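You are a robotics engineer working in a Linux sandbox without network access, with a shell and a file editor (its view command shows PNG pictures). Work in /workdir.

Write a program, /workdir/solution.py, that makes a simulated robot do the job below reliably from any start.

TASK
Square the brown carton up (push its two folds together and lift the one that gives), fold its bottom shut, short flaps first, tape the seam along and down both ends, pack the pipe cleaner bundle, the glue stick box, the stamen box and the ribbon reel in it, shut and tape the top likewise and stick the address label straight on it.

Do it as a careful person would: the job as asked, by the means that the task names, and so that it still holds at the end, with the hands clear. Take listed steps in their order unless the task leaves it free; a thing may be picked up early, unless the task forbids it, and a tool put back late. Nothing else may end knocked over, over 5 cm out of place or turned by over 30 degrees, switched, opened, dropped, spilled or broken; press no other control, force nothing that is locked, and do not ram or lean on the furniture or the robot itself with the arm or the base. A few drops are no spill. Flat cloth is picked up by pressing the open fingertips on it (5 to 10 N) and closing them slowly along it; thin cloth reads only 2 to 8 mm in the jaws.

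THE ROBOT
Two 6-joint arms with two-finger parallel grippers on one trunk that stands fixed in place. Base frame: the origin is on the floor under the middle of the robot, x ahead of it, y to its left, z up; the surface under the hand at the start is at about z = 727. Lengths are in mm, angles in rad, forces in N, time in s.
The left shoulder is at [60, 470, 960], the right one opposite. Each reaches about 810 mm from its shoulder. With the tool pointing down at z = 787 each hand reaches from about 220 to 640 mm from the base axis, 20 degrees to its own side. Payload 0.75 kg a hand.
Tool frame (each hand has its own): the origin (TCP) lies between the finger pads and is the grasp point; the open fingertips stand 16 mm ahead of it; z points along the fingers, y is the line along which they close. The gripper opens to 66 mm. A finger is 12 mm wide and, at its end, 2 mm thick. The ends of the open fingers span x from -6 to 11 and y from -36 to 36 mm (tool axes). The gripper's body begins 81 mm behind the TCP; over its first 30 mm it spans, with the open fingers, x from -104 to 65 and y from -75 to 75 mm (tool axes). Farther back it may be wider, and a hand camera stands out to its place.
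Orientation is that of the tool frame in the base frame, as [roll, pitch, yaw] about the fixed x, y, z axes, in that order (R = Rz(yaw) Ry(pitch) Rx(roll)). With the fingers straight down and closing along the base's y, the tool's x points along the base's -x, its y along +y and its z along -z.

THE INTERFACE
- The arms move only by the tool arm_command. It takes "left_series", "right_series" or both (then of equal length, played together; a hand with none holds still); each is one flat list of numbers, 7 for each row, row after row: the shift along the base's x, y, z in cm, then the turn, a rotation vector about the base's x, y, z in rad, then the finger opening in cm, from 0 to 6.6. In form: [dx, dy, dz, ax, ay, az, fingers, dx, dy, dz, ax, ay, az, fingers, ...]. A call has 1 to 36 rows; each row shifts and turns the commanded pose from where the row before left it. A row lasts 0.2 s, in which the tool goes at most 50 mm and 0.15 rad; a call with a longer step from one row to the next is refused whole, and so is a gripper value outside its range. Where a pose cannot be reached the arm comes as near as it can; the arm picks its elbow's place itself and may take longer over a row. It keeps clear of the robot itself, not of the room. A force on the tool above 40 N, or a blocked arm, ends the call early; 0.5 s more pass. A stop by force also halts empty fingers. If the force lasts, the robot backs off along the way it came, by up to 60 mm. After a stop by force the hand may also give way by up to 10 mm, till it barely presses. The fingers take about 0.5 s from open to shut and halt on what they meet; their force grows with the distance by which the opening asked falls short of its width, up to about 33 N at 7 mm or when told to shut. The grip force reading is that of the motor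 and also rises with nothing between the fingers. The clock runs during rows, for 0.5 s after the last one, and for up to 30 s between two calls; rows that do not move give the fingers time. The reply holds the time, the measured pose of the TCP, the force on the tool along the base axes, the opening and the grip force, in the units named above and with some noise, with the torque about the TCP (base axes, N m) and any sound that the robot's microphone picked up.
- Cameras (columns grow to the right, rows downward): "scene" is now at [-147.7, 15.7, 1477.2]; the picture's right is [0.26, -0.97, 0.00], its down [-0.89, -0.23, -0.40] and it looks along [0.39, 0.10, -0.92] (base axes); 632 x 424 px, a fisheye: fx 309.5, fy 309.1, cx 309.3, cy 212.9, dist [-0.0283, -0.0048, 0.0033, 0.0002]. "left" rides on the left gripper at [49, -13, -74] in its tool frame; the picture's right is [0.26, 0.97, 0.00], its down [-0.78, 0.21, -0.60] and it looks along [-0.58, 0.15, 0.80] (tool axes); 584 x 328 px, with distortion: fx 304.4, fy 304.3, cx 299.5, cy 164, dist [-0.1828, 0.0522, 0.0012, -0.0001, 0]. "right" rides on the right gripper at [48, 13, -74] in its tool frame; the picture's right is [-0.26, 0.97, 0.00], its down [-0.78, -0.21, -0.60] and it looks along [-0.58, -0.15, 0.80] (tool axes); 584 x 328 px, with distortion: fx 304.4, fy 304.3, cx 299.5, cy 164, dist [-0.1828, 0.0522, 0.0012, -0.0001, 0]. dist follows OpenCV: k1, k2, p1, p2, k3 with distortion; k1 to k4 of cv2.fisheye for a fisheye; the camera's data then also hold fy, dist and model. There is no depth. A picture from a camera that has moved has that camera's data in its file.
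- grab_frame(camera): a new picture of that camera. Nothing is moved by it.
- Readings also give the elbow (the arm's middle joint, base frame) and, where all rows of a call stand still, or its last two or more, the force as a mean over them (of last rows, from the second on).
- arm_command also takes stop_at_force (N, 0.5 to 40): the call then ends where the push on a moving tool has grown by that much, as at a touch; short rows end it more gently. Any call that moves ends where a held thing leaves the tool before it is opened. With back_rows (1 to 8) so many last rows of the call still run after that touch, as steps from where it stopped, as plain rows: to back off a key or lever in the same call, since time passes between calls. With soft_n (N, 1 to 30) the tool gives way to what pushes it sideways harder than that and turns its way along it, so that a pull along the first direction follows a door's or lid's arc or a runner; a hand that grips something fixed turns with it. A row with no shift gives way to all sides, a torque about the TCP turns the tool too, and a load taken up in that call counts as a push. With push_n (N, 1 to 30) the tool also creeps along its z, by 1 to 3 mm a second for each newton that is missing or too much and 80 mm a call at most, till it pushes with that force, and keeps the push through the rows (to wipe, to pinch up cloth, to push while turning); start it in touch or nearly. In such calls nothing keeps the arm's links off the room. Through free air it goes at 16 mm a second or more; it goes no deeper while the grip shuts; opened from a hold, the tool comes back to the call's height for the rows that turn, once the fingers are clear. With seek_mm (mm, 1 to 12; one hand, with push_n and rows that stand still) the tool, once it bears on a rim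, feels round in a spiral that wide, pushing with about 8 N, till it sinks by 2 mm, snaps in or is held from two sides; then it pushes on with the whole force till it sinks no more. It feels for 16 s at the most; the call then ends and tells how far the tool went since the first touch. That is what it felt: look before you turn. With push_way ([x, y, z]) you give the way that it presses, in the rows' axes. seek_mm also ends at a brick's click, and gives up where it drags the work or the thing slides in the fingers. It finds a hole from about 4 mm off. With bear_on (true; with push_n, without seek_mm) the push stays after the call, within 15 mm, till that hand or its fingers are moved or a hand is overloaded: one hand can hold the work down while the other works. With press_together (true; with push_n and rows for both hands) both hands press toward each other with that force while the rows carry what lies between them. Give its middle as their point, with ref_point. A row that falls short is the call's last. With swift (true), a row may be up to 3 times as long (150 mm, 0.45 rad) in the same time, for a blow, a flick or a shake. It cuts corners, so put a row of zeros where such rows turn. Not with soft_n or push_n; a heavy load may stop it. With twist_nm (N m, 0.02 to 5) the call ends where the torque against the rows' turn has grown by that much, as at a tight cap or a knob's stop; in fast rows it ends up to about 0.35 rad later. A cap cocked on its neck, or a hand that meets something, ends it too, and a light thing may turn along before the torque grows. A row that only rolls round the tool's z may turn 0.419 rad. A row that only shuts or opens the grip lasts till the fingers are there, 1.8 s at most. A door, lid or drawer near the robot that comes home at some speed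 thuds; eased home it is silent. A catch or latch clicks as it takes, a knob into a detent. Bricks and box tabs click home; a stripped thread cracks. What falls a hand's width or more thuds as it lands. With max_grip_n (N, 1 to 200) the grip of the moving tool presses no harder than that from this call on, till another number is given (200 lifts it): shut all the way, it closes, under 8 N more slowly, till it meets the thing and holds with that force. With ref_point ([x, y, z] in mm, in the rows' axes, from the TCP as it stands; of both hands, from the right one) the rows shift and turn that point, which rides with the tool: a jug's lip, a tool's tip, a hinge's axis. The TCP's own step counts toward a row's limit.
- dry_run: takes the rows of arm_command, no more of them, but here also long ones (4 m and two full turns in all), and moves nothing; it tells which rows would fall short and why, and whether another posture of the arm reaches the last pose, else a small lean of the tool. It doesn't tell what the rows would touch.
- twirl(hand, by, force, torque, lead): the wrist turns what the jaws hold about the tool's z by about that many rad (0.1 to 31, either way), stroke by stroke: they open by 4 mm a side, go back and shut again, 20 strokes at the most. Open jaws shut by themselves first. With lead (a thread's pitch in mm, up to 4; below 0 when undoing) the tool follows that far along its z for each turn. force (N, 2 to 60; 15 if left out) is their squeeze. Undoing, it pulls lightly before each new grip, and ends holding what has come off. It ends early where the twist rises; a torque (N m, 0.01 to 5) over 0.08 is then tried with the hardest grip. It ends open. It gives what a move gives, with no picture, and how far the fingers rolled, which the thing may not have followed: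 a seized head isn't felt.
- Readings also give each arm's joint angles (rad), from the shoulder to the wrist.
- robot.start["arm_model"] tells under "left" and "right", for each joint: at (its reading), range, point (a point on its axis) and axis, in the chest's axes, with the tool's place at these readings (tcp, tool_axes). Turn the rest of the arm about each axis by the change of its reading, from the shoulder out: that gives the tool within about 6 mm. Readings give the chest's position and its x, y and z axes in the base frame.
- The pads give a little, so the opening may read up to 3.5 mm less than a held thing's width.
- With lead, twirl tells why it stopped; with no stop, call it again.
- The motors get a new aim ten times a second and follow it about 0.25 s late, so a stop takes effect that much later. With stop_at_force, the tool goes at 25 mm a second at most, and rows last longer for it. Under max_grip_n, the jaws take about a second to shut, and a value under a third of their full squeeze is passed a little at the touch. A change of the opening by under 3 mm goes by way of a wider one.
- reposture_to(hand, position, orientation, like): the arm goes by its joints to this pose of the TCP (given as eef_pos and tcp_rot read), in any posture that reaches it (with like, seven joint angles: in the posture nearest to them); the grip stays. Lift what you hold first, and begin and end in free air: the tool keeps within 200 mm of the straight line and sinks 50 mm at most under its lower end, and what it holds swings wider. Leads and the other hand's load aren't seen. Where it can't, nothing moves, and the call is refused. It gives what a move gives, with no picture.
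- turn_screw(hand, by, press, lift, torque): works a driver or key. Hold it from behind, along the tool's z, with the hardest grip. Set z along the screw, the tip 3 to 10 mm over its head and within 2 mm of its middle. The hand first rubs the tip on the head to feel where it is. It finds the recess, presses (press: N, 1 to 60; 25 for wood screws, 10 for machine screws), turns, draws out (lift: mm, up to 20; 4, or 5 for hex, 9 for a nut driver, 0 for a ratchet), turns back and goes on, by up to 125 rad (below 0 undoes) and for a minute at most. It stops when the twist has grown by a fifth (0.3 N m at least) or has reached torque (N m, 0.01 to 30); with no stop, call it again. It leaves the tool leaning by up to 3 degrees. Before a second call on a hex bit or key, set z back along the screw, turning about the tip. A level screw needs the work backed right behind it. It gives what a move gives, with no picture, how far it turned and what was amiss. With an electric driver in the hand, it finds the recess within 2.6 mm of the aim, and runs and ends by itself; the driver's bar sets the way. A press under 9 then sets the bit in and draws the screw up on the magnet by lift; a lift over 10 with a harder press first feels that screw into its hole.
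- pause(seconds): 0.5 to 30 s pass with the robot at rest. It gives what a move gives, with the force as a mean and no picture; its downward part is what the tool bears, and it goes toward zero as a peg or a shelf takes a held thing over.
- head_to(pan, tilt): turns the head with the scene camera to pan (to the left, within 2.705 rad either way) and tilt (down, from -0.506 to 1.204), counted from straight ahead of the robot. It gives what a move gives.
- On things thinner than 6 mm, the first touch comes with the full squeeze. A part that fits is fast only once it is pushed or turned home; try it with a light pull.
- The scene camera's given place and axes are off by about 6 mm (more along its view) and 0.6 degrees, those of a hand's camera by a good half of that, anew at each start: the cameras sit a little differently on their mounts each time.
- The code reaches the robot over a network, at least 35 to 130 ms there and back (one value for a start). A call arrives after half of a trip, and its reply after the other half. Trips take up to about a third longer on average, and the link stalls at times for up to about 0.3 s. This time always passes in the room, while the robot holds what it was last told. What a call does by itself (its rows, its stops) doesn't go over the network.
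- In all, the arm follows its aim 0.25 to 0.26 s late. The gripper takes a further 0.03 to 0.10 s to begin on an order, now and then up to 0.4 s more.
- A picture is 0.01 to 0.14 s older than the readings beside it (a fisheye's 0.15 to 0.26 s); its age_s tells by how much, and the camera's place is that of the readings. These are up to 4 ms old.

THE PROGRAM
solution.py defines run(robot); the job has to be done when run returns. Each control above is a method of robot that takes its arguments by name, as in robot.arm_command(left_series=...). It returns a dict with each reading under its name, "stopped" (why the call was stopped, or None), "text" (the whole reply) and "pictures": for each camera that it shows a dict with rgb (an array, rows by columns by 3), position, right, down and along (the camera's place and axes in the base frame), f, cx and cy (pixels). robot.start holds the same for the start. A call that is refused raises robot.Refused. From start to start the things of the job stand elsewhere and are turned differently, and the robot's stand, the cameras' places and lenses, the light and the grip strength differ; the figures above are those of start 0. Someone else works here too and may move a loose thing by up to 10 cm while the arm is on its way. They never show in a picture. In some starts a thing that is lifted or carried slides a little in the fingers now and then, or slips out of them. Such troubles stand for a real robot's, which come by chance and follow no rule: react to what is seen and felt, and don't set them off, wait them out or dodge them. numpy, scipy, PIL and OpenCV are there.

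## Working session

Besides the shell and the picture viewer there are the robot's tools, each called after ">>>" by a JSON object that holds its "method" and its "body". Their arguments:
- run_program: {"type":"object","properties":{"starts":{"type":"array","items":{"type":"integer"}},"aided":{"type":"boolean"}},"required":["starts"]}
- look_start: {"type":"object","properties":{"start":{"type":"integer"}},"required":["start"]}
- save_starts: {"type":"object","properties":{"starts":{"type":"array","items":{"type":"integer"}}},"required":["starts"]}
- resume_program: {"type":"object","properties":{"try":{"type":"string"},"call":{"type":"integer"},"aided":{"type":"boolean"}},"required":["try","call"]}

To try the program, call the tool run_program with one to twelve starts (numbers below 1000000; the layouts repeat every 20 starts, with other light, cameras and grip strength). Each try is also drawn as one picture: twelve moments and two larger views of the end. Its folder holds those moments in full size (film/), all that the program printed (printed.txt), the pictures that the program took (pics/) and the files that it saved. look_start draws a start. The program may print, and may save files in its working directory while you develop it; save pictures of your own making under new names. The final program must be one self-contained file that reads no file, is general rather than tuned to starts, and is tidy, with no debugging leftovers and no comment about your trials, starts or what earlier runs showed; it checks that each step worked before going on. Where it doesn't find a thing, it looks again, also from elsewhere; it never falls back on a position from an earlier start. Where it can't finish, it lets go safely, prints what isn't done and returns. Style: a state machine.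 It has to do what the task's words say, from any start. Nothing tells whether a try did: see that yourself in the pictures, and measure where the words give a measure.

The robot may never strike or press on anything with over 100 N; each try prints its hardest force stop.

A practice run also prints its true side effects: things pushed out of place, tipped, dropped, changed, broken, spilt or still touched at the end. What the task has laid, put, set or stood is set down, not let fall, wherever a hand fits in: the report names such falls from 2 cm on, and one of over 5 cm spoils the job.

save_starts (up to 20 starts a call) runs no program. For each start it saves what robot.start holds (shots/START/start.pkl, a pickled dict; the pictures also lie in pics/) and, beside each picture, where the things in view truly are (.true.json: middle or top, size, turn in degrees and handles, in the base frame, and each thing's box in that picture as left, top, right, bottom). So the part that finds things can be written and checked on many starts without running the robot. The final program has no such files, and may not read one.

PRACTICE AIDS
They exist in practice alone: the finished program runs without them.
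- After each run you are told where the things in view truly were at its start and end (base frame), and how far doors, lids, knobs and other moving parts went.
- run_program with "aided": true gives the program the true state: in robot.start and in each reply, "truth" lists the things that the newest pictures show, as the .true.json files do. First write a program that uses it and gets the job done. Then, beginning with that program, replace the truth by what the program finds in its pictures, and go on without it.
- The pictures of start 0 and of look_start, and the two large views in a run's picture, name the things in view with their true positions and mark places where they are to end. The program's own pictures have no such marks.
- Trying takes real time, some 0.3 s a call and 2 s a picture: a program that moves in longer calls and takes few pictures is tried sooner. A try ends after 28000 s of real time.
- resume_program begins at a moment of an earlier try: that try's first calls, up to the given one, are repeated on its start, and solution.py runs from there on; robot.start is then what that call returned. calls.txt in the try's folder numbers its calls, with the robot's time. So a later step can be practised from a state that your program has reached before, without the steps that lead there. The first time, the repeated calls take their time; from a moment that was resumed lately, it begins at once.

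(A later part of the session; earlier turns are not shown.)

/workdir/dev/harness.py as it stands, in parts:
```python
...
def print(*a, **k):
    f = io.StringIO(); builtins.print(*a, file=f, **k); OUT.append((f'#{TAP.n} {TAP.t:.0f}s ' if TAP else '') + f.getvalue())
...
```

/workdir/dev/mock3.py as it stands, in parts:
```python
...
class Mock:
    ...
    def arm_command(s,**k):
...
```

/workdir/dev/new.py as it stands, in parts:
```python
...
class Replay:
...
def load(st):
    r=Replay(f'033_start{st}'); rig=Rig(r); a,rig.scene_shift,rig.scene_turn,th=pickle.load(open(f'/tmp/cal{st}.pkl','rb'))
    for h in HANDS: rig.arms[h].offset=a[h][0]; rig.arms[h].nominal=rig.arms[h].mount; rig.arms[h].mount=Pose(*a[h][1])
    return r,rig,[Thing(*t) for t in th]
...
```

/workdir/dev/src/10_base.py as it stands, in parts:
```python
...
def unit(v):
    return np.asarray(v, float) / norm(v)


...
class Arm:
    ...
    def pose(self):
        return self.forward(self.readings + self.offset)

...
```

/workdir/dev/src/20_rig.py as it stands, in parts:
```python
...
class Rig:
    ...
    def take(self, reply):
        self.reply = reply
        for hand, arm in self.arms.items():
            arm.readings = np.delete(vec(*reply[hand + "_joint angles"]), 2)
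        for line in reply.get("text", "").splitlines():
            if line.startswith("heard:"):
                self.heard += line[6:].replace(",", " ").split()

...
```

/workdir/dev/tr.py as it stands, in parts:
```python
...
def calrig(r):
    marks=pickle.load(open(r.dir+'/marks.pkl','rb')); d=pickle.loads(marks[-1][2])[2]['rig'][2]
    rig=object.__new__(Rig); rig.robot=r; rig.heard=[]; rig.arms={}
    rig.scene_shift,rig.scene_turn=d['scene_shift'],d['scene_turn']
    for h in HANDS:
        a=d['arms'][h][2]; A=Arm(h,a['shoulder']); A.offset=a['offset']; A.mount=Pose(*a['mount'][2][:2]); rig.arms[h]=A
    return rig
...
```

View /workdir/runs/044_start5/film.png

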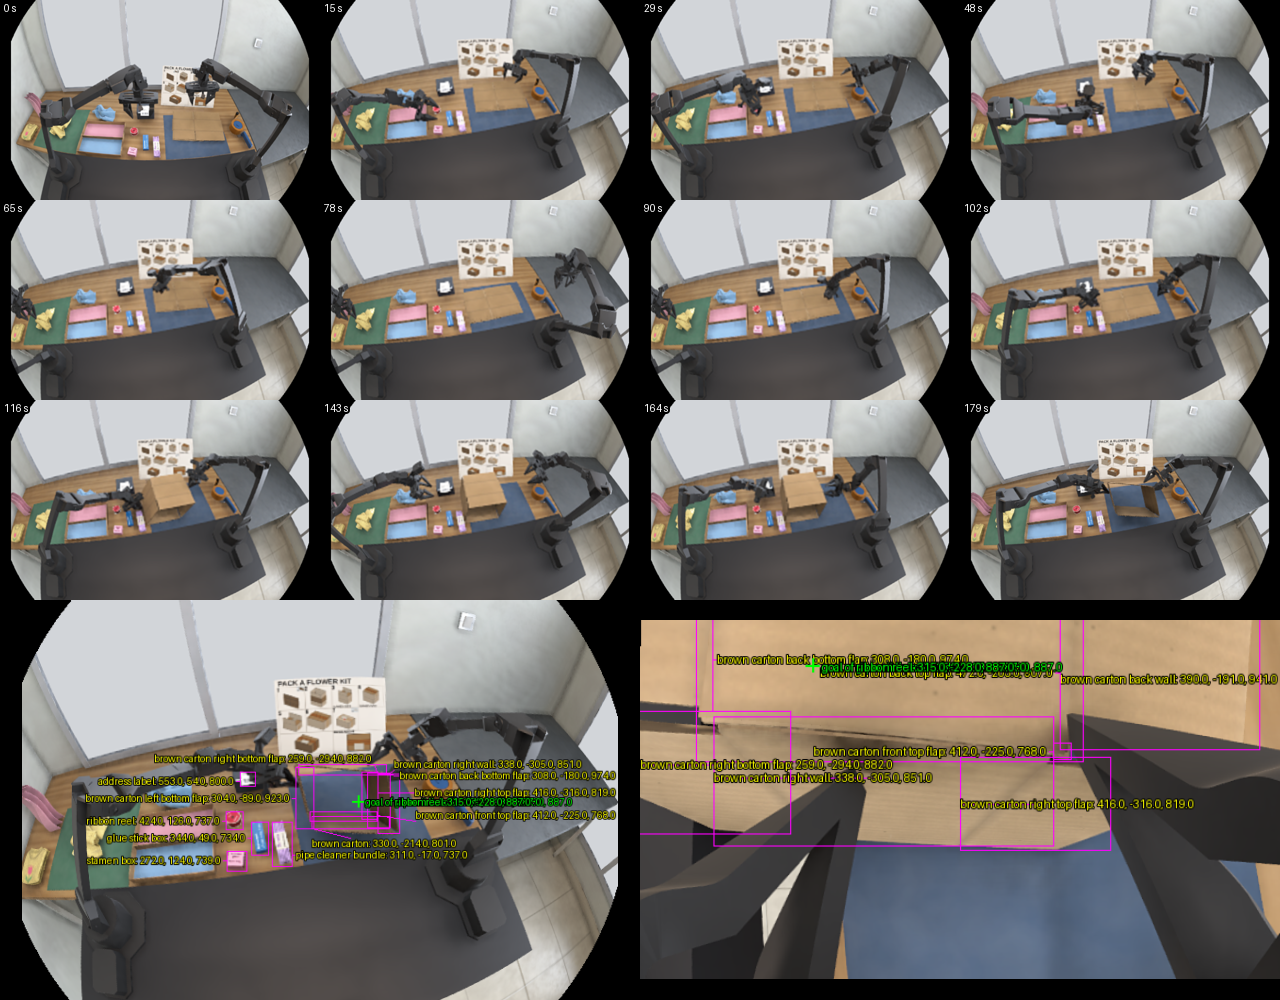

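```bash
cd /workdir/dev; python3 - <<'E'
import pickle
log=pickle.load(open('/workdir/runs/043_start5/log.pkl','rb'))
e=[e for e in log if e['n']==75][0]
for t in e['truth']:
    if 'carton' in t['name']: print({k:v for k,v in t.items() if k not in('box',)})
print(e['pics'].keys()); e=[e for e in log if e['n']==76][0]; print(len(e['kw']['left_series'])//7)
E
```

```text
{'name': 'brown carton', 'centre': [359.0, -195.0, 829.0], 'size': [210.0, 101.0, 4.0], 'yaw': -89.0, 'tilt': 1, 'foot_top_z': [826.0, 833.0]}
{'name': 'brown carton inside', 'top': [315.0, -195.0, 907.0], 'size': [198.0, 138.0], 'yaw': -89.0}
{'name': 'brown carton left wall', 'centre': [358.0, -88.0, 905.0], 'moves': 'turns', 'axis': [-1.0, -0.02, 0.01], 'pivot': [359.0, -89.0, 980.0], 'now': 89.7, 'shut_open': [90.0, 0.0]}
{'name': 'brown carton left top flap', 'centre': [443.0, -86.0, 904.0], 'handles': [[473.0, -86.0, 904.0]], 'moves': 'turns', 'axis': [-0.01, -0.01, -1.0], 'pivot': [405.0, -87.0, 904.0], 'now': 0.0, 'shut_open': [90.0, 0.0]}
{'name': 'brown carton right bottom flap', 'centre': [277.0, -303.0, 908.0], 'handles': [[247.0, -304.0, 885.0]], 'moves': 'turns', 'axis': [-0.01, -0.01, -1.0], 'pivot': [315.0, -302.0, 908.0], 'now': 0.0, 'shut_open': [90.0, 0.0]}
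{'name': 'brown carton left bottom flap', 'centre': [273.0, -89.0, 906.0], 'handles': [[244.0, -90.0, 930.0]], 'moves': 'turns', 'axis': [0.01, 0.01, 1.0], 'pivot': [312.0, -89.0, 905.0], 'now': 0.0, 'shut_open': [90.0, 0.0]}
{'name': 'brown carton back wall', 'centre': [361.0, -194.0, 983.0], 'moves': 'turns', 'axis': [-1.0, -0.02, 0.01], 'pivot': [363.0, -299.0, 982.0], 'now': 90.3, 'shut_open': [90.0, 0.0]}
{'name': 'brown carton back top flap', 'centre': [450.0, -192.0, 982.0], 'handles': [[479.0, -192.0, 982.0]], 'moves': 'turns', 'axis': [-0.02, 1.0, -0.01], 'pivot': [412.0, -193.0, 982.0], 'now': 0.0, 'shut_open': [90.0, 0.0]}
{'name': 'brown carton back bottom flap', 'centre': [272.0, -195.0, 984.0], 'handles': [[243.0, -230.0, 985.0]], 'moves': 'turns', 'axis': [0.02, -1.0, 0.01], 'pivot': [310.0, -195.0, 984.0], 'now': 0.0, 'shut_open': [90.0, 0.0]}
{'name': 'brown carton front top flap', 'centre': [448.0, -194.0, 829.0], 'handles': [[478.0, -193.0, 828.0]], 'moves': 'turns', 'axis': [0.02, -1.0, 0.01], 'pivot': [410.0, -195.0, 829.0], 'now': 0.2, 'shut_open': [90.0, 0.0]}
{'name': 'brown carton front bottom flap', 'centre': [270.0, -197.0, 830.0], 'handles': [[240.0, -163.0, 830.0]], 'moves': 'turns', 'axis': [-0.02, 1.0, -0.01], 'pivot': [309.0, -196.0, 830.0], 'now': 0.1, 'shut_open': [90.0, 0.0]}
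dict_keys([])
24
```

```bash
cd /workdir/dev; cat > raw.py <<'E'
# raw.py CHUNK RUN:n0:n1 ... : solution that replays logged calls in pieces (picked by start time)
import sys,pickle
D={}
for a in sys.argv[2:]:
    run,n0,n1=a.split(':'); log=pickle.load(open(f'/workdir/runs/{run}/log.pkl','rb'))
    t=[e['t'] for e in log if e['n']<=int(n0) and 't' in e][-1]
    D[t]=[e['kw'] for e in log if int(n0)<e['n']<=int(n1) and e['call']=='arm_command']
open('/workdir/solution.py','w').write('import numpy as np\n'+open('/workdir/dev/harness.py').read()+f'''
D={D!r}; C={7*int(sys.argv[1])}
def main(robot):
    for kw in D[min(D,key=lambda t:abs(t-robot.start['t']))]:
        for i in range(0,max(len(v) for k,v in kw.items() if 'series' in k),C):
            robot.arm_command(**{{k:v[i:i+C] if 'series' in k else v for k,v in kw.items()}})
''')
E
cat > tw.py <<'E'
# tw.py RUN CALRUN [n0 n1]: fingertips in the true end walls' frames (up, axis, off)
exec(open('/workdir/dev/tr.py').read().split('if __name__')[0])
r=Replay(sys.argv[1]); rig=calrig(Replay(sys.argv[2])); n0,n1=map(int,sys.argv[3:5] or (0,9999))
for e in r.log:
    if 'left_eef_pos' not in e or not n0<=e['n']<=n1: continue
    rig.take(e); T={t['name'][13:]:t for t in e.get('truth',[]) if t['name'].startswith('brown carton')}
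    P=lambda n:vec(*T[n]['pivot'])
    def wall(w):
        if w+' wall' in T: return vec(*T[w+' wall']['centre'])
        if w=='front' and '' in T: return vec(*T['']['centre'])
        f=[n for n in T if n.startswith(w) and 'flap' in n]
        return P(f[0])+ax*(1 if 'bottom' in f[0] else -1)*(46.5 if w in HANDS else 50.5) if f else None
    W=[n for n in T if 'wall' in n]; ax=-unit(T[W[0]]['axis'])*(1 if 'right' not in W[0] else 1); ang=T[W[0]]['now'] if 'back' not in W[0] else 180-T[W[0]]['now']
    L,R,F,B=map(wall,('left','right','front','back')); mid=(F+B)/2 if F is not None and B is not None else (L+R)/2
    L,R=(2*mid-R if L is None else L),(2*mid-L if R is None else R); up=unit(B-mid if B is not None else mid-F); n=np.cross(up,ax); M=np.column_stack([up,ax,n])
    l,rr=(a.pose() for a in rig.arms.values()); f=lambda v:np.round(v).astype(int)
    print(e['n'],'roll',round(math.degrees(math.atan2(-ax[2],ax[0]))),'hand',round(math.degrees(math.atan2(abs(rr.R[0,1]),abs(rr.R[2,1])))),'sh',round(ang),'LR',f(L-R),'L',f((l.p+l.R@(0,0,16)-L)@M),'R',*(f((rr.p+rr.R@(2,s*35,16)-R)@M) for s in(1,-1)),'tips',f(l.p+16*l.R[:,2]),f(rr.p+16*rr.R[:,2]),'F',f(e['left_contact_force']),f(e['right_contact_force']))
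E
python3 tw.py 043_start5 043_start5 71 76 | tr -s ' '; python3 tw.py 043_start7 043_start7 94 99| tr -s ' '; python3 tw.py 043_start16 043_start16 62 69| tr -s ' '; python3 raw.py 4 043_start7:98:99 043_start5:75:76
```

```text
71 roll 0 hand 0 sh 84 LR [ 3 213 0] L [25 6 1] R [64 0 -4] [ -6 0 -11] tips [430 -52 830] [ 424 -274 833] F [-5 6 3] [ 0 -2 1]
72 roll 0 hand 0 sh 90 LR [ 4 214 1] L [24 7 0] R [64 0 -4] [-6 0 -3] tips [431 -53 830] [ 422 -270 834] F [-3 16 2] [ 1 -12 3]
73 roll 1 hand 1 sh 89 LR [ 6 213 -4] L [24 7 0] R [63 1 -5] [-7 1 -4] tips [430 -52 926] [ 420 -269 933] F [ 1 13 -4] [ 0 -13 -4]
74 roll 1 hand 0 sh 90 LR [ -3 214 -3] L [25 6 -1] R [64 0 -5] [-6 0 -4] tips [366 -87 929] [ 365 -305 935] F [ 6 6 -2] [ 3 -11 -3]
75 roll 1 hand 0 sh 90 LR [ -3 213 -3] L [24 6 0] R [63 0 -4] [-7 0 -4] tips [364 -88 929] [ 364 -305 936] F [ 5 3 -3] [ 1 -9 -4]
76 roll 26 hand 90 sh 116 LR [ 53 203 42] L [ 0 -18 1] R [82 58 4] [50 -3 -7] tips [368 -98 907] [ 385 -300 903] F [0 2 0] [-3 -2 0]
94 roll 0 hand 0 sh 89 LR [-14 213 1] L [25 2 2] R [62 -3 -3] [-8 -4 -3] tips [ 359 -123 831] [ 370 -341 832] F [-3 7 3] [ 2 -2 -3]
95 roll 0 hand 0 sh 90 LR [-13 213 0] L [26 2 2] R [61 -3 -1] [-9 -3 -1] tips [ 360 -124 832] [ 370 -340 833] F [-5 18 6] [ 2 -15 -2]
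96 roll 0 hand 0 sh 86 LR [-12 212 -14] L [26 2 2] R [62 -4 -2] [-8 -4 -2] tips [ 360 -122 922] [ 369 -338 937] F [ 0 13 -5] [ 5 -14 -3]
97 roll 0 hand 0 sh 88 LR [-15 213 -8] L [27 3 2] R [62 -3 -2] [-8 -3 -2] tips [357 -92 928] [ 369 -308 936] F [ 5 6 -2] [ 3 -14 -4]
98 roll 0 hand 0 sh 88 LR [-14 214 -8] L [26 3 1] R [62 -4 -1] [-8 -4 -1] tips [357 -90 928] [ 368 -307 937] F [ 2 6 -3] [ 3 -11 -4]
99 roll 46 hand 89 sh 59 LR [-96 189 -18] L [21 0 2] R [-18 -10 -8] [-68 -59 -7] tips [361 -99 908] [ 388 -300 903] F [-3 5 0] [-3 -2 0]
62 roll 0 hand 0 sh 86 LR [ 25 212 1] L [25 12 3] R [64 3 -2] [-6 3 -7] tips [462 -10 831] [ 429 -229 833] F [-4 5 2] [-4 -2 3]
63 roll 0 hand 0 sh 88 LR [ 25 213 1] L [24 13 3] R [64 3 -3] [-6 2 -4] tips [463 -9 830] [ 429 -228 834] F [-2 18 2] [ -3 -12 6]
64 roll 0 hand 0 sh 88 LR [ 27 212 -4] L [25 12 3] R [64 3 -3] [-6 3 -3] tips [461 -10 927] [ 427 -226 935] F [ 3 12 -4] [ 1 -12 -4]
65 roll -1 hand 0 sh 89 LR [-11 213 -4] L [25 13 2] R [63 3 -3] [-7 2 -3] tips [362 -42 928] [ 366 -261 935] F [ 6 8 -3] [ 4 -12 -3]
66 roll -1 hand 0 sh 89 LR [-10 214 -3] L [24 12 2] R [64 3 -2] [-6 2 -2] tips [362 -42 928] [ 365 -261 936] F [ 4 6 -2] [ 3 -9 -4]
67 roll 86 hand 90 sh 91 LR [-10 214 10] L [30 4 2] R [68 0 -8] [-2 -6 -8] tips [378 -44 906] [ 391 -269 901] F [ 0 10 1] [ -4 -10 -1]
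68 roll 85 hand 90 sh 89 LR [-15 213 2] L [30 3 2] R [69 2 -8] [-1 -3 -8] tips [375 -43 861] [ 394 -267 861] F [0 9 0] [ 2 -11 5]
69 roll 90 hand 90 sh 89 LR [-13 213 0] L [29 4 2] R [69 1 -8] [-1 1 -8] tips [376 -43 849] [ 394 -267 851] F [-2 13 4] [ 1 -12 7]
```

>>> {"method": "resume_program", "body": {"try": "043_start5", "call": 75, "aided": true}}

```text
start 5: the program ran to its end; ended at 182 s after 6 calls; force stops 0; side effects: post carton right is still touched; post carton left is still touched; post carton back top is still touched; picture: runs/045_start5/film.png
truly, at the start (base frame, mm): pipe cleaner bundle middle [311.0, -17.0, 737.0], turned 3.0 degrees; brown carton inside top [433.0, -229.0, 805.0], turned -96.0 degrees; glue stick box middle [344.0, 49.0, 734.0], turned 3.0 degrees; stamen box middle [272.0, 124.0, 739.0], turned 80.0 degrees; ribbon reel middle [424.0, 126.0, 737.0], turned 148.0 degrees; address label middle [553.0, 54.0, 800.0], turned -88.0 degrees; brown carton left bottom flap middle [396.0, -195.0, 735.0], turned to 0.0 degrees (shut 90.0, open 0.0); brown carton front bottom flap middle [389.0, -224.0, 729.0], turned to 0.0 degrees (shut 90.0, open 0.0); brown carton left wall middle [480.0, -204.0, 735.0], turned to 2.0 degrees (shut 90.0, open 0.0); brown carton back bottom flap middle [372.0, -373.0, 738.0], turned to 0.0 degrees (shut 90.0, open 0.0); brown carton back wall middle [461.0, -383.0, 738.0], turned to 178.0 degrees (shut 90.0, open 0.0); brown carton left top flap middle [565.0, -213.0, 735.0], turned to 0.0 degrees (shut 90.0, open 0.0); brown carton front top flap middle [565.0, -243.0, 729.0], turned to 0.0 degrees (shut 90.0, open 0.0); brown carton back top flap middle [549.0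, -392.0, 738.0], turned to 0.0 degrees (shut 90.0, open 0.0); label feeder middle [591.0, 55.0, 762.0], turned -88.0 degrees; hamper tray middle [366.0, 340.0, 740.0], turned -90.0 degrees
truly, at the end (base frame, mm): brown carton middle [305.0, -205.0, 820.0], turned -111.0 degrees; pipe cleaner bundle middle [311.0, -17.0, 737.0], turned 3.0 degrees; brown carton inside top [313.0, -220.0, 907.0], turned -111.0 degrees; glue stick box middle [344.0, 49.0, 734.0], turned 3.0 degrees; stamen box middle [272.0, 124.0, 739.0], turned 80.0 degrees; ribbon reel middle [424.0, 126.0, 737.0], turned 148.0 degrees; address label middle [553.0, 54.0, 800.0], turned -88.0 degrees; brown carton left wall middle [391.0, -101.0, 892.0], turned to 113.2 degrees (shut 90.0, open 0.0); brown carton left bottom flap middle [327.0, -83.0, 945.0], turned to 0.0 degrees (shut 90.0, open 0.0); brown carton right wall middle [317.0, -299.0, 866.0], turned to 113.2 degrees (shut 90.0, open 0.0); brown carton right top flap middle [381.0, -316.0, 814.0], turned to 0.0 degrees (shut 90.0, open 0.0); brown carton left top flap middle [456.0, -118.0, 840.0], turned to 0.0 degrees (shut 90.0, open 0.0); brown carton back wall middle [403.0, -195.0, 938.0], turned to 66.8 degrees (shut 90.0, open 0.0); brown carton back bottom flap middle [335.0, -176.0, 993.0], turned to 0.0 degrees (shut 90.0, open 0.0); brown carton back top flap middle [470.0, -213.0, 884.0], turned to 0.0 degrees (shut 90.0, open 0.0); brown carton right bottom flap middle [252.0, -281.0, 918.0], turned to 0.0 degrees (shut 90.0, open 0.0)
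truly, parts that move: brown carton left bottom flap turns from 90 (shut) to 0 (open) degrees: 0 at the start, 0 to 0 on the way, 0 at the end; brown carton front bottom flap turns from 90 (shut) to 0 (open) degrees: 0 at the start, 0 to 0.1 on the way, 0.1 at the end; brown carton left wall turns from 90 (shut) to 0 (open) degrees: 2 at the start, 2 to 113.2 on the way, 113.2 at the end; brown carton back bottom flap turns from 90 (shut) to 0 (open) degrees: 0 at the start, 0 to 0 on the way, 0 at the end; brown carton back wall turns from 90 (shut) to 0 (open) degrees: 178 at the start, 66.8 to 178 on the way, 66.8 at the end; brown carton left top flap turns from 90 (shut) to 0 (open) degrees: 0 at the start, 0 to 0 on the way, 0 at the end; brown carton front top flap turns from 90 (shut) to 0 (open) degrees: 0 at the start, 0 to 0 on the way, 0 at the end; brown carton back top flap turns from 90 (shut) to 0 (open) degrees: 0 at the start, 0 to 0 on the way, 0 at the end
```

```bash
cd /workdir/dev; python3 tw.py 045_start5 043_start5 | tr -s ' '
```

```text
0 roll 1 hand 0 sh 90 LR [ -4 213 -3] L [24 6 0] R [63 0 -4] [-7 0 -4] tips [364 -88 929] [ 364 -305 936] F [ 5 4 -2] [ 2 -9 -3]
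1 roll 16 hand 15 sh 91 LR [ -8 213 2] L [24 5 0] R [64 -1 -5] [-6 0 -5] tips [368 -87 931] [ 375 -306 934] F [-3 14 0] [ 2 -10 -3]
2 roll 30 hand 30 sh 90 LR [-13 213 2] L [25 5 0] R [64 -1 -6] [-6 -1 -6] tips [370 -89 928] [ 383 -309 931] F [-4 13 0] [ 3 -10 -4]
3 roll 45 hand 45 sh 91 LR [-13 213 7] L [23 6 0] R [65 -3 -7] [-5 -2 -7] tips [373 -89 923] [ 387 -310 925] F [-5 15 0] [ 1 -11 -3]
4 roll 61 hand 60 sh 91 LR [-12 213 11] L [23 7 1] R [66 -4 -7] [-4 -4 -7] tips [377 -89 919] [ 392 -311 919] F [-2 13 0] [ 1 -10 -3]
5 roll 76 hand 75 sh 92 LR [ -8 213 11] L [23 5 0] R [66 -5 -8] [-4 -5 -9] tips [379 -89 912] [ 393 -312 911] F [-4 12 1] [-2 -9 0]
6 roll 45 hand 90 sh 113 LR [ 52 205 25] L [18 -2 1] R [100 52 -1] [50 3 -7] tips [376 -93 909] [ 386 -301 903] F [-2 5 0] [-3 -2 0]
```

```bash
cd /workdir/dev; python3 - <<'E'
import pickle,numpy as np
np.set_printoptions(precision=3,suppress=True,linewidth=200)
for run,ns in (('045_start5',range(0,7)),('043_start7',(98,99)),('043_start16',(66,67))):
    log=pickle.load(open(f'/workdir/runs/{run}/log.pkl','rb'))
    for e in log:
        if e['n'] in ns: print(e['n'],e['t'],e['left_joint angles'],e['right_joint angles'])
log=pickle.load(open(f'/workdir/runs/045_start5/log.pkl','rb'))
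for e in log[-2:]:
    print(np.hstack([np.reshape(e['kw'][h+'_series'],(-1,7)) for h in('left','right')]))
print(log[-1]['text'][:900])
E
```

```text
0 173.7 [0.934, 0.592, 0.0, 1.377, 0.878, 0.613, -2.204] [-0.169, 0.452, 0.0, 2.215, 1.41, 1.677, -1.07]
1 175.1 [0.925, 0.599, 0.0, 1.36, 0.874, 0.63, -1.888] [-0.185, 0.379, 0.0, 2.334, 1.552, 1.559, -0.852]
2 176.5 [0.922, 0.614, 0.0, 1.344, 0.88, 0.637, -1.573] [-0.175, 0.239, 0.0, 2.426, 1.635, 1.363, -0.562]
3 178.1 [0.916, 0.627, 0.0, 1.339, 0.89, 0.641, -1.271] [-0.127, 0.11, 0.0, 2.435, 1.581, 1.15, -0.183]
4 179.6 [0.911, 0.639, 0.0, 1.333, 0.901, 0.635, -0.974] [-0.07, 0.052, 0.0, 2.36, 1.384, 1.012, 0.271]
5 181.0 [0.909, 0.654, 0.0, 1.33, 0.913, 0.634, -0.67] [-0.024, 0.079, 0.0, 2.232, 1.119, 1.021, 0.719]
6 182.4 [0.916, 0.663, 0.0, 1.33, 0.937, 0.621, -0.37] [0.026, 0.176, 0.0, 2.093, 0.955, 1.157, 1.025]
98 221.6 [0.918, 0.583, 0.0, 1.377, 0.948, 0.606, -2.286] [-0.166, 0.459, 0.0, 2.201, 1.382, 1.646, -1.051]
99 227.0 [0.913, 0.648, 0.0, 1.342, 1.016, 0.609, -0.456] [0.04, 0.183, 0.0, 2.08, 0.923, 1.122, 1.063]
66 147.6 [0.853, 0.473, 0.0, 1.576, 1.054, 0.656, -2.316] [-0.017, 0.449, 0.0, 2.229, 1.494, 1.63, -1.131]
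67 153.0 [0.827, 0.546, 0.0, 1.536, 1.11, 0.667, -0.487] [0.138, 0.185, 0.0, 2.082, 0.956, 1.086, 1.049]
[[ 0.056 -0.015 -0.147  0.001  0.062  0.051  0.     0.069  0.056 -0.153 -0.024  0.067 -0.007  6.6  ]
 [ 0.055 -0.014 -0.147  0.001  0.062  0.051  0.     0.057  0.05  -0.399 -0.024  0.074 -0.007  6.6  ]
 [ 0.04  -0.012 -0.164  0.001  0.062  0.051  0.    -0.063  0.109 -0.35  -0.016  0.076  0.002  6.6  ]
 [ 0.04  -0.013 -0.163  0.001  0.062  0.051  0.     0.067  0.032 -0.157 -0.021  0.066 -0.003  6.6  ]]
[[-0.003  0.001 -0.2    0.002  0.062  0.05   0.     0.061  0.023 -0.167 -0.015  0.066  0.     6.6  ]
 [-0.019  0.004 -0.202  0.002  0.063  0.05   0.     0.065  0.022 -0.165 -0.015  0.065  0.     6.6  ]
 [-0.058  0.012 -0.233  0.003  0.063  0.05   0.     0.052  0.015 -0.174 -0.009  0.065  0.002  6.6  ]
 [-0.058  0.012 -0.23   0.003  0.063  0.05   0.     0.054  0.015 -0.173 -0.009  0.065  0.002  6.6  ]]
t: 182.4
left_eef_pos: [366.3, -83.0, 907.5]
left_tcp_rot: [-2.384, 0.469, 2.687]
left_contact_force: [-1.7, 4.8, 0.2]
left_moment: [0.01, -0.1, 0.04]
left_grip_width: 0.0
left_gripper_force: 23.1
left_joint angles: [0.916, 0.663, 0.0, 1.33, 0.937, 0.621, -0.37]
left_elbow: [200.9, 286.1, 1160.1]
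right_eef_pos: [390.3, -311.9, 919.6]
right_tcp_rot: [-3.101, -0.845, 1.586]
right_contact_force: [-3.2, -2.2, -0.1]
right_moment: [-0.05, -0.1, 0.01]
right_grip_width: 66.0
right_gripper_force: 0.1
right_joint angles: [0.026, 0.176, 0.0, 2.093, 0.955, 1.157, 1.025]
right_elbow: [171.2, -467.0, 1244.9]
left joints allow a turn about the tool's z of: [2.618, -3.316]
right joints allow a turn about the tool's z of: [1.92, -4.014]
chest position: [0.1, 0.1, 960.1]
chest axes: [[1.0, 0.0, 0.0], [0.0, 1.0, 0.0], [0.0, 0.0, 1.0]]
head pan, tilt: [-0.201, 0.902]
```

```bash
cd /workdir/dev; python3 raw.py 4 043_start5:75:76; cat >> ../solution.py <<'E'
def main(robot):
    kw=list(D.values())[0][0]; A={k:np.reshape(v,(-1,7)) for k,v in kw.items()}
    def go(a,b,s=1): robot.arm_command(**{k:[float(x) for x in (v[a:b][::s]*([s]*6+[1])).ravel()] for k,v in A.items()})
    for _ in range(2): go(0,12); go(0,12,-1)
    go(0,18)
    for i in range(18,24): go(i,i+1)
E
```

```text
(no output)
```

>>> {"method": "resume_program", "body": {"try": "043_start5", "call": 75, "aided": true}}

```text
start 5: the program ran to its end; ended at 196 s after 11 calls; force stops 0; side effects: post carton right is still touched; post carton left is still touched; picture: runs/046_start5/film.png
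truly, at the start (base frame, mm): pipe cleaner bundle middle [311.0, -17.0, 737.0], turned 3.0 degrees; brown carton inside top [433.0, -229.0, 805.0], turned -96.0 degrees; glue stick box middle [344.0, 49.0, 734.0], turned 3.0 degrees; stamen box middle [272.0, 124.0, 739.0], turned 80.0 degrees; ribbon reel middle [424.0, 126.0, 737.0], turned 148.0 degrees; address label middle [553.0, 54.0, 800.0], turned -88.0 degrees; brown carton left bottom flap middle [396.0, -195.0, 735.0], turned to 0.0 degrees (shut 90.0, open 0.0); brown carton front bottom flap middle [389.0, -224.0, 729.0], turned to 0.0 degrees (shut 90.0, open 0.0); brown carton left wall middle [480.0, -204.0, 735.0], turned to 2.0 degrees (shut 90.0, open 0.0); brown carton back bottom flap middle [372.0, -373.0, 738.0], turned to 0.0 degrees (shut 90.0, open 0.0); brown carton back wall middle [461.0, -383.0, 738.0], turned to 178.0 degrees (shut 90.0, open 0.0); brown carton left top flap middle [565.0, -213.0, 735.0], turned to 0.0 degrees (shut 90.0, open 0.0); brown carton front top flap middle [565.0, -243.0, 729.0], turned to 0.0 degrees (shut 90.0, open 0.0); brown carton back top flap middle [549.0, -392.0, 738.0], turned to 0.0 degrees (shut 90.0, open 0.0); label feeder middle [591.0, 55.0, 762.0], turned -88.0 degrees; hamper tray middle [366.0, 340.0, 740.0], turned -90.0 degrees
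truly, at the end (base frame, mm): brown carton middle [312.0, -210.0, 822.0], turned -111.0 degrees; pipe cleaner bundle middle [311.0, -17.0, 737.0], turned 3.0 degrees; brown carton inside top [319.0, -228.0, 909.0], turned -111.0 degrees; glue stick box middle [344.0, 49.0, 734.0], turned 3.0 degrees; stamen box middle [272.0, 124.0, 739.0], turned 80.0 degrees; ribbon reel middle [424.0, 126.0, 737.0], turned 148.0 degrees; address label middle [553.0, 54.0, 800.0], turned -88.0 degrees; brown carton left wall middle [399.0, -104.0, 898.0], turned to 117.1 degrees (shut 90.0, open 0.0); brown carton left bottom flap middle [334.0, -88.0, 950.0], turned to 0.0 degrees (shut 90.0, open 0.0); brown carton right wall middle [323.0, -300.0, 864.0], turned to 117.1 degrees (shut 90.0, open 0.0); brown carton right top flap middle [388.0, -317.0, 811.0], turned to 0.0 degrees (shut 90.0, open 0.0); brown carton back wall middle [410.0, -195.0, 939.0], turned to 62.9 degrees (shut 90.0, open 0.0); brown carton back bottom flap middle [342.0, -178.0, 994.0], turned to 0.0 degrees (shut 90.0, open 0.0); brown carton left top flap middle [464.0, -120.0, 846.0], turned to 0.0 degrees (shut 90.0, open 0.0); brown carton right bottom flap middle [258.0, -284.0, 916.0], turned to 0.0 degrees (shut 90.0, open 0.0); brown carton back top flap middle [478.0, -212.0, 885.0], turned to 0.0 degrees (shut 90.0, open 0.0)
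truly, parts that move: brown carton left bottom flap turns from 90 (shut) to 0 (open) degrees: 0 at the start, 0 to 0 on the way, 0 at the end; brown carton front bottom flap turns from 90 (shut) to 0 (open) degrees: 0 at the start, 0 to 0.1 on the way, 0.1 at the end; brown carton left wall turns from 90 (shut) to 0 (open) degrees: 2 at the start, 2 to 117.1 on the way, 117.1 at the end; brown carton back bottom flap turns from 90 (shut) to 0 (open) degrees: 0 at the start, 0 to 0 on the way, 0 at the end; brown carton back wall turns from 90 (shut) to 0 (open) degrees: 178 at the start, 62.9 to 178 on the way, 62.9 at the end; brown carton left top flap turns from 90 (shut) to 0 (open) degrees: 0 at the start, 0 to 0 on the way, 0 at the end; brown carton front top flap turns from 90 (shut) to 0 (open) degrees: 0 at the start, 0 to 0 on the way, 0 at the end; brown carton back top flap turns from 90 (shut) to 0 (open) degrees: 0 at the start, 0 to 0 on the way, 0 at the end
```

```bash
cd /workdir/dev; python3 tw.py 046_start5 043_start5 | tr -s ' '
```

```text
0 roll 1 hand 0 sh 90 LR [ -4 213 -3] L [24 6 0] R [63 0 -4] [-7 0 -4] tips [364 -88 929] [ 364 -305 936] F [ 5 4 -2] [ 2 -9 -3]
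1 roll 45 hand 45 sh 90 LR [-14 213 8] L [23 6 0] R [66 -2 -7] [-4 -2 -7] tips [373 -89 924] [ 389 -310 926] F [-2 12 1] [ 1 -10 -3]
2 roll 0 hand 0 sh 88 LR [ -7 214 -9] L [25 6 0] R [63 0 -4] [-7 0 -3] tips [362 -90 929] [ 365 -307 941] F [ 5 1 -2] [-2 -7 1]
3 roll 45 hand 45 sh 90 LR [-14 213 6] L [24 6 1] R [65 -2 -7] [-5 -2 -7] tips [373 -88 923] [ 388 -310 925] F [-3 14 1] [ 0 -11 -4]
4 roll 0 hand 0 sh 88 LR [ -8 214 -8] L [25 7 0] R [64 0 -4] [-6 0 -4] tips [362 -90 929] [ 365 -307 941] F [ 6 2 -3] [-2 -7 2]
5 roll 68 hand 68 sh 91 LR [-10 213 8] L [23 5 0] R [66 -3 -8] [-4 -3 -8] tips [377 -89 914] [ 392 -312 915] F [-4 12 0] [ -1 -10 -1]
6 roll 72 hand 71 sh 92 LR [ -8 213 11] L [23 5 0] R [65 -4 -9] [-5 -4 -9] tips [378 -89 914] [ 392 -312 912] F [-4 13 0] [ -3 -10 0]
7 roll 76 hand 75 sh 92 LR [ -8 213 12] L [24 5 0] R [65 -4 -9] [-5 -4 -9] tips [379 -89 913] [ 392 -313 909] F [-3 12 0] [-3 -9 0]
8 roll 49 hand 79 sh 100 LR [ 40 207 29] L [23 3 1] R [103 33 2] [44 -1 -9] tips [380 -90 914] [ 388 -305 907] F [-1 7 1] [-4 -5 0]
9 roll 21 hand 83 sh 117 LR [ 50 200 54] L [ -4 -19 1] R [81 55 4] [47 -5 -6] tips [369 -98 914] [ 385 -299 906] F [-1 3 3] [-3 -1 -1]
10 roll 37 hand 87 sh 117 LR [ 72 197 39] L [ -8 -30 1] R [96 46 5] [49 -5 -6] tips [369 -98 913] [ 385 -298 905] F [-2 5 0] [-3 -2 0]
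11 roll 38 hand 89 sh 117 LR [ 75 196 34] L [ -9 -32 1] R [93 48 5] [49 -5 -7] tips [368 -98 910] [ 385 -299 904] F [0 3 1] [-3 -2 0]
```

```bash
cd /workdir/dev; python3 raw.py 4 043_start5:75:76; cat >> ../solution.py <<'E'
def main(robot):
    kw=list(D.values())[0][0]; A={k:np.reshape(v,(-1,7)) for k,v in kw.items()}
    A['right_series'][:,6]=4.4
    robot.arm_command(right_series=[0,0,0,0,0,0,4.4]*4)
    def go(a,b,s=1): robot.arm_command(**{k:[float(x) for x in (v[a:b][::s]*([s]*6+[1])).ravel()] for k,v in A.items()})
    go(0,24); go(0,24,-1); go(0,24)
E
```

```text
(no output)
```

>>> {"method": "resume_program", "body": {"try": "043_start5", "call": 75, "aided": true}}

```text
start 5: the program ran to its end; ended at 192 s after 4 calls; force stops 0; side effects: post carton right is still touched; post carton left is still touched; post carton left bottom is still touched; picture: runs/047_start5/film.png
truly, at the start (base frame, mm): pipe cleaner bundle middle [311.0, -17.0, 737.0], turned 3.0 degrees; brown carton inside top [433.0, -229.0, 805.0], turned -96.0 degrees; glue stick box middle [344.0, 49.0, 734.0], turned 3.0 degrees; stamen box middle [272.0, 124.0, 739.0], turned 80.0 degrees; ribbon reel middle [424.0, 126.0, 737.0], turned 148.0 degrees; address label middle [553.0, 54.0, 800.0], turned -88.0 degrees; brown carton left bottom flap middle [396.0, -195.0, 735.0], turned to 0.0 degrees (shut 90.0, open 0.0); brown carton front bottom flap middle [389.0, -224.0, 729.0], turned to 0.0 degrees (shut 90.0, open 0.0); brown carton left wall middle [480.0, -204.0, 735.0], turned to 2.0 degrees (shut 90.0, open 0.0); brown carton back bottom flap middle [372.0, -373.0, 738.0], turned to 0.0 degrees (shut 90.0, open 0.0); brown carton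 back wall middle [461.0, -383.0, 738.0], turned to 178.0 degrees (shut 90.0, open 0.0); brown carton left top flap middle [565.0, -213.0, 735.0], turned to 0.0 degrees (shut 90.0, open 0.0); brown carton front top flap middle [565.0, -243.0, 729.0], turned to 0.0 degrees (shut 90.0, open 0.0); brown carton back top flap middle [549.0, -392.0, 738.0], turned to 0.0 degrees (shut 90.0, open 0.0); label feeder middle [591.0, 55.0, 762.0], turned -88.0 degrees; hamper tray middle [366.0, 340.0, 740.0], turned -90.0 degrees
truly, at the end (base frame, mm): brown carton middle [303.0, -221.0, 829.0], turned -114.0 degrees; pipe cleaner bundle middle [311.0, -17.0, 737.0], turned 3.0 degrees; brown carton inside top [325.0, -239.0, 913.0], turned -114.0 degrees; glue stick box middle [344.0, 49.0, 734.0], turned 3.0 degrees; stamen box middle [272.0, 124.0, 739.0], turned 80.0 degrees; ribbon reel middle [424.0, 126.0, 737.0], turned 148.0 degrees; address label middle [553.0, 54.0, 800.0], turned -88.0 degrees; brown carton left bottom flap middle [350.0, -92.0, 947.0], turned to 0.0 degrees (shut 90.0, open 0.0); brown carton left wall middle [404.0, -109.0, 884.0], turned to 122.5 degrees (shut 90.0, open 0.0); brown carton right wall middle [320.0, -304.0, 867.0], turned to 122.5 degrees (shut 90.0, open 0.0); brown carton back bottom flap middle [365.0, -174.0, 988.0], turned to 0.0 degrees (shut 90.0, open 0.0); brown carton right top flap middle [374.0, -322.0, 803.0], turned to 0.0 degrees (shut 90.0, open 0.0); brown carton back wall middle [421.0, -193.0, 922.0], turned to 57.5 degrees (shut 90.0, open 0.0); brown carton right bottom flap middle [266.0, -287.0, 930.0], turned to 0.0 degrees (shut 90.0, open 0.0); brown carton left top flap middle [458.0, -127.0, 821.0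], turned to 0.0 degrees (shut 90.0, open 0.0); brown carton back top flap middle [477.0, -211.0, 856.0], turned to 0.0 degrees (shut 90.0, open 0.0)
truly, parts that move: brown carton left bottom flap turns from 90 (shut) to 0 (open) degrees: 0 at the start, 0 to 0 on the way, 0 at the end; brown carton front bottom flap turns from 90 (shut) to 0 (open) degrees: 0 at the start, 0 to 0.1 on the way, 0 at the end; brown carton left wall turns from 90 (shut) to 0 (open) degrees: 2 at the start, 2 to 122.5 on the way, 122.5 at the end; brown carton back bottom flap turns from 90 (shut) to 0 (open) degrees: 0 at the start, 0 to 0 on the way, 0 at the end; brown carton back wall turns from 90 (shut) to 0 (open) degrees: 178 at the start, 57.5 to 178 on the way, 57.5 at the end; brown carton left top flap turns from 90 (shut) to 0 (open) degrees: 0 at the start, 0 to 0 on the way, 0 at the end; brown carton front top flap turns from 90 (shut) to 0 (open) degrees: 0 at the start, 0 to 0 on the way, 0 at the end; brown carton back top flap turns from 90 (shut) to 0 (open) degrees: 0 at the start, 0 to 0 on the way, 0 at the end
```

```bash
cd /workdir/dev; python3 tw.py 047_start5 043_start5 | tr -s ' '
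```

```text
0 roll 1 hand 0 sh 90 LR [ -4 213 -3] L [24 6 0] R [63 0 -4] [-7 0 -4] tips [364 -88 929] [ 364 -305 936] F [ 5 4 -2] [ 2 -9 -3]
1 roll 0 hand 0 sh 90 LR [ -5 214 -1] L [24 6 1] R [67 0 -4] [-3 0 -3] tips [363 -87 928] [ 364 -305 937] F [ 4 3 -2] [ 2 -9 -2]
2 roll 65 hand 90 sh 118 LR [ 40 207 32] L [23 5 1] R [111 18 -16] [ 48 -12 -6] tips [373 -95 910] [ 386 -302 903] F [1 4 2] [-4 -5 1]
3 roll 46 hand 0 sh 121 LR [ 59 203 29] L [ 4 -45 1] R [106 -49 -16] [59 2 -1] tips [ 344 -101 932] [ 359 -297 941] F [ 4 -4 -3] [-2 -1 2]
4 roll 50 hand 89 sh 122 LR [ 84 195 17] L [-12 -47 0] R [103 32 -2] [ 48 -11 -7] tips [ 365 -101 911] [ 385 -298 904] F [0 1 1] [-3 -1 2]
```

```bash
cd /workdir/dev; python3 raw.py 4 043_start5:75:76; cat >> ../solution.py <<'E'
def main(robot):
    for _ in range(6): robot.arm_command(left_series=[-.4,0,.35,0,0,0,0]*4,right_series=[-.4,0,.35,0,0,0,6.6]*4)
E
```

```text
(no output)
```

>>> {"method": "resume_program", "body": {"try": "043_start5", "call": 75, "aided": true}}

```text
start 5: the program ran to its end; ended at 182 s after 6 calls; force stops 0; side effects: post carton right is still touched; post carton left is still touched; picture: runs/048_start5/film.png
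truly, at the start (base frame, mm): pipe cleaner bundle middle [311.0, -17.0, 737.0], turned 3.0 degrees; brown carton inside top [433.0, -229.0, 805.0], turned -96.0 degrees; glue stick box middle [344.0, 49.0, 734.0], turned 3.0 degrees; stamen box middle [272.0, 124.0, 739.0], turned 80.0 degrees; ribbon reel middle [424.0, 126.0, 737.0], turned 148.0 degrees; address label middle [553.0, 54.0, 800.0], turned -88.0 degrees; brown carton left bottom flap middle [396.0, -195.0, 735.0], turned to 0.0 degrees (shut 90.0, open 0.0); brown carton front bottom flap middle [389.0, -224.0, 729.0], turned to 0.0 degrees (shut 90.0, open 0.0); brown carton left wall middle [480.0, -204.0, 735.0], turned to 2.0 degrees (shut 90.0, open 0.0); brown carton back bottom flap middle [372.0, -373.0, 738.0], turned to 0.0 degrees (shut 90.0, open 0.0); brown carton back wall middle [461.0, -383.0, 738.0], turned to 178.0 degrees (shut 90.0, open 0.0); brown carton left top flap middle [565.0, -213.0, 735.0], turned to 0.0 degrees (shut 90.0, open 0.0); brown carton front top flap middle [565.0, -243.0, 729.0], turned to 0.0 degrees (shut 90.0, open 0.0); brown carton back top flap middle [549.0, -392.0, 738.0], turned to 0.0 degrees (shut 90.0, open 0.0); label feeder middle [591.0, 55.0, 762.0], turned -88.0 degrees; hamper tray middle [366.0, 340.0, 740.0], turned -90.0 degrees
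truly, at the end (base frame, mm): brown carton middle [273.0, -196.0, 916.0], turned -91.0 degrees; pipe cleaner bundle middle [311.0, -17.0, 737.0], turned 3.0 degrees; glue stick box middle [344.0, 49.0, 734.0], turned 3.0 degrees; stamen box middle [272.0, 124.0, 739.0], turned 80.0 degrees; ribbon reel middle [424.0, 126.0, 737.0], turned 148.0 degrees; address label middle [553.0, 54.0, 800.0], turned -88.0 degrees; brown carton right wall middle [272.0, -302.0, 994.0], turned to 89.7 degrees (shut 90.0, open 0.0); brown carton left wall middle [274.0, -89.0, 991.0], turned to 89.8 degrees (shut 90.0, open 0.0); brown carton left top flap middle [359.0, -90.0, 991.0], turned to 0.0 degrees (shut 90.0, open 0.0); brown carton right top flap middle [357.0, -303.0, 995.0], turned to 0.0 degrees (shut 90.0, open 0.0); brown carton right bottom flap middle [187.0, -301.0, 994.0], turned to 0.0 degrees (shut 90.0, open 0.0); brown carton left bottom flap middle [189.0, -88.0, 990.0], turned to 0.0 degrees (shut 90.0, open 0.0); brown carton back wall middle [273.0, -194.0, 1069.0], turned to 90.3 degrees (shut 90.0, open 0.0); brown carton back top flap middle [362.0, -195.0, 1070.0], turned to 0.0 degrees (shut 90.0, open 0.0); brown carton back bottom flap middle [184.0, -193.0, 1069.0], turned to 0.0 degrees (shut 90.0, open 0.0); brown carton front bottom flap middle [185.0, -195.0, 915.0], turned to 0.1 degrees (shut 90.0, open 0.0)
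truly, parts that move: brown carton left bottom flap turns from 90 (shut) to 0 (open) degrees: 0 at the start, 0 to 0 on the way, 0 at the end; brown carton front bottom flap turns from 90 (shut) to 0 (open) degrees: 0 at the start, 0 to 0.1 on the way, 0.1 at the end; brown carton left wall turns from 90 (shut) to 0 (open) degrees: 2 at the start, 2 to 89.8 on the way, 89.8 at the end; brown carton back bottom flap turns from 90 (shut) to 0 (open) degrees: 0 at the start, 0 to 0 on the way, 0 at the end; brown carton back wall turns from 90 (shut) to 0 (open) degrees: 178 at the start, 90.3 to 178 on the way, 90.3 at the end; brown carton left top flap turns from 90 (shut) to 0 (open) degrees: 0 at the start, 0 to 0 on the way, 0 at the end; brown carton front top flap turns from 90 (shut) to 0 (open) degrees: 0 at the start, 0 to 0 on the way, 0 at the end; brown carton back top flap turns from 90 (shut) to 0 (open) degrees: 0 at the start, 0 to 0 on the way, 0 at the end
```

```bash
cd /workdir/dev; python3 tw.py 048_start5 043_start5 | tr -s ' '; python3 tr.py 043_start5 94 104
```

```text
0 roll 1 hand 0 sh 90 LR [ -4 213 -3] L [24 6 0] R [63 0 -4] [-7 0 -4] tips [364 -88 929] [ 364 -305 936] F [ 5 4 -2] [ 2 -9 -3]
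1 roll 1 hand 0 sh 90 LR [ -4 214 -3] L [24 6 0] R [64 0 -4] [-6 1 -3] tips [351 -89 943] [ 351 -306 951] F [ 5 4 -2] [ 3 -10 -3]
2 roll 0 hand 0 sh 89 LR [ -3 213 -4] L [24 6 1] R [63 0 -4] [-7 0 -4] tips [336 -89 957] [ 335 -307 965] F [ 4 5 -2] [ 3 -10 -4]
3 roll 0 hand 0 sh 89 LR [ -3 214 -5] L [24 6 0] R [63 -1 -4] [-7 0 -3] tips [321 -89 971] [ 319 -306 980] F [ 4 8 -1] [ 3 -13 -3]
4 roll 0 hand 0 sh 89 LR [ -2 213 -5] L [24 5 0] R [64 0 -4] [-6 0 -4] tips [306 -89 985] [ 305 -307 995] F [ 4 8 -1] [ 3 -13 -2]
5 roll -1 hand 1 sh 90 LR [ 3 213 -5] L [24 7 0] R [63 0 -4] [-7 0 -4] tips [ 297 -88 1000] [ 289 -306 1009] F [ 5 10 -2] [ 2 -16 -2]
6 roll 0 hand 1 sh 90 LR [ 2 213 -3] L [23 6 0] R [64 0 -4] [-6 0 -4] tips [ 280 -88 1014] [ 274 -306 1023] F [ 3 11 -2] [ 2 -16 -2]
 94  236 L[360.2 -87.9 842.7] F[-3 3 2] w0 R[297.6 -371.9 844.2] F[-1 1 2] w66 C[ 326 -232  729] y-13 t0 lw=91
 95  238 L[351.7 -122.1 831.3] F[-4 5 2] w0 R[304.3 -336.1 833.9] F[2 -2 0] w66 C[ 327 -230  729] y-13 t0 lw=91
 96  240 L[351.7 -123.4 831.7] F[3 9 0] w0 R[303.8 -335.3 833.9] F[-2 -12  0] w66 C[ 327 -228  729] y-13 t0 lw=90
 97  242 L[350.9 -122.6 922.9] F[4 13 -3] w0 R[302.8 -334.1 935.9] F[-2 -14 -2] w66 C[ 325 -227  826] y-13 t3 lw=88
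 98  245 L[357.9 -90.6 928.8] F[4 6 -2] w0 R[366.8 -307.6 937.7] F[-2 -12  1] w66 C[ 361 -198  829] y2 t1 lw=89
 99  246 L[358.8 -90.8 929.4] F[4 3 -1] w0 R[368. -308.1 936.6] F[-3 -9 1] w66 C[ 362 -198  829] y2 t1 lw=89
100  251 L[378. -90.2 909.5] F[0 8 2] w0 R[391.4 -314.2 902.6] F[-3 -8 0] w66 C[ 293 -199  858] y2 t64 lw=91
101  252 L[380.3 -90.1 866. ] F[1 4 1] w0 R[389.6 -302.1 864. ] F[2 -2 6] w66 C[ 297 -203  824] y-15 t52 lw=110 ftf=8
102  254 L[362.5 -99.7 855.6] F[0 1 2] w0 R[384.9 -296.6 850.1] F[1 -1 3] w66 C[ 306 -214  822] y-23 t51 lw=126 ftf=5
103  255 L[378.4 -88. 851.1] F[0 0 2] w0 R[392.6 -310.8 846.4] F[0 -1 2] w66 C[ 301 -213  810] y-19 t43 lw=117 ftf=4
104  257 L[377.2 -41.5 862.5] F[3 -5 -2] w0 R[395.8 -358.4 860.8] F[1 0 -3] w66 C[ 300 -210  782] y-14 t26 lw=92 ftf=2
```

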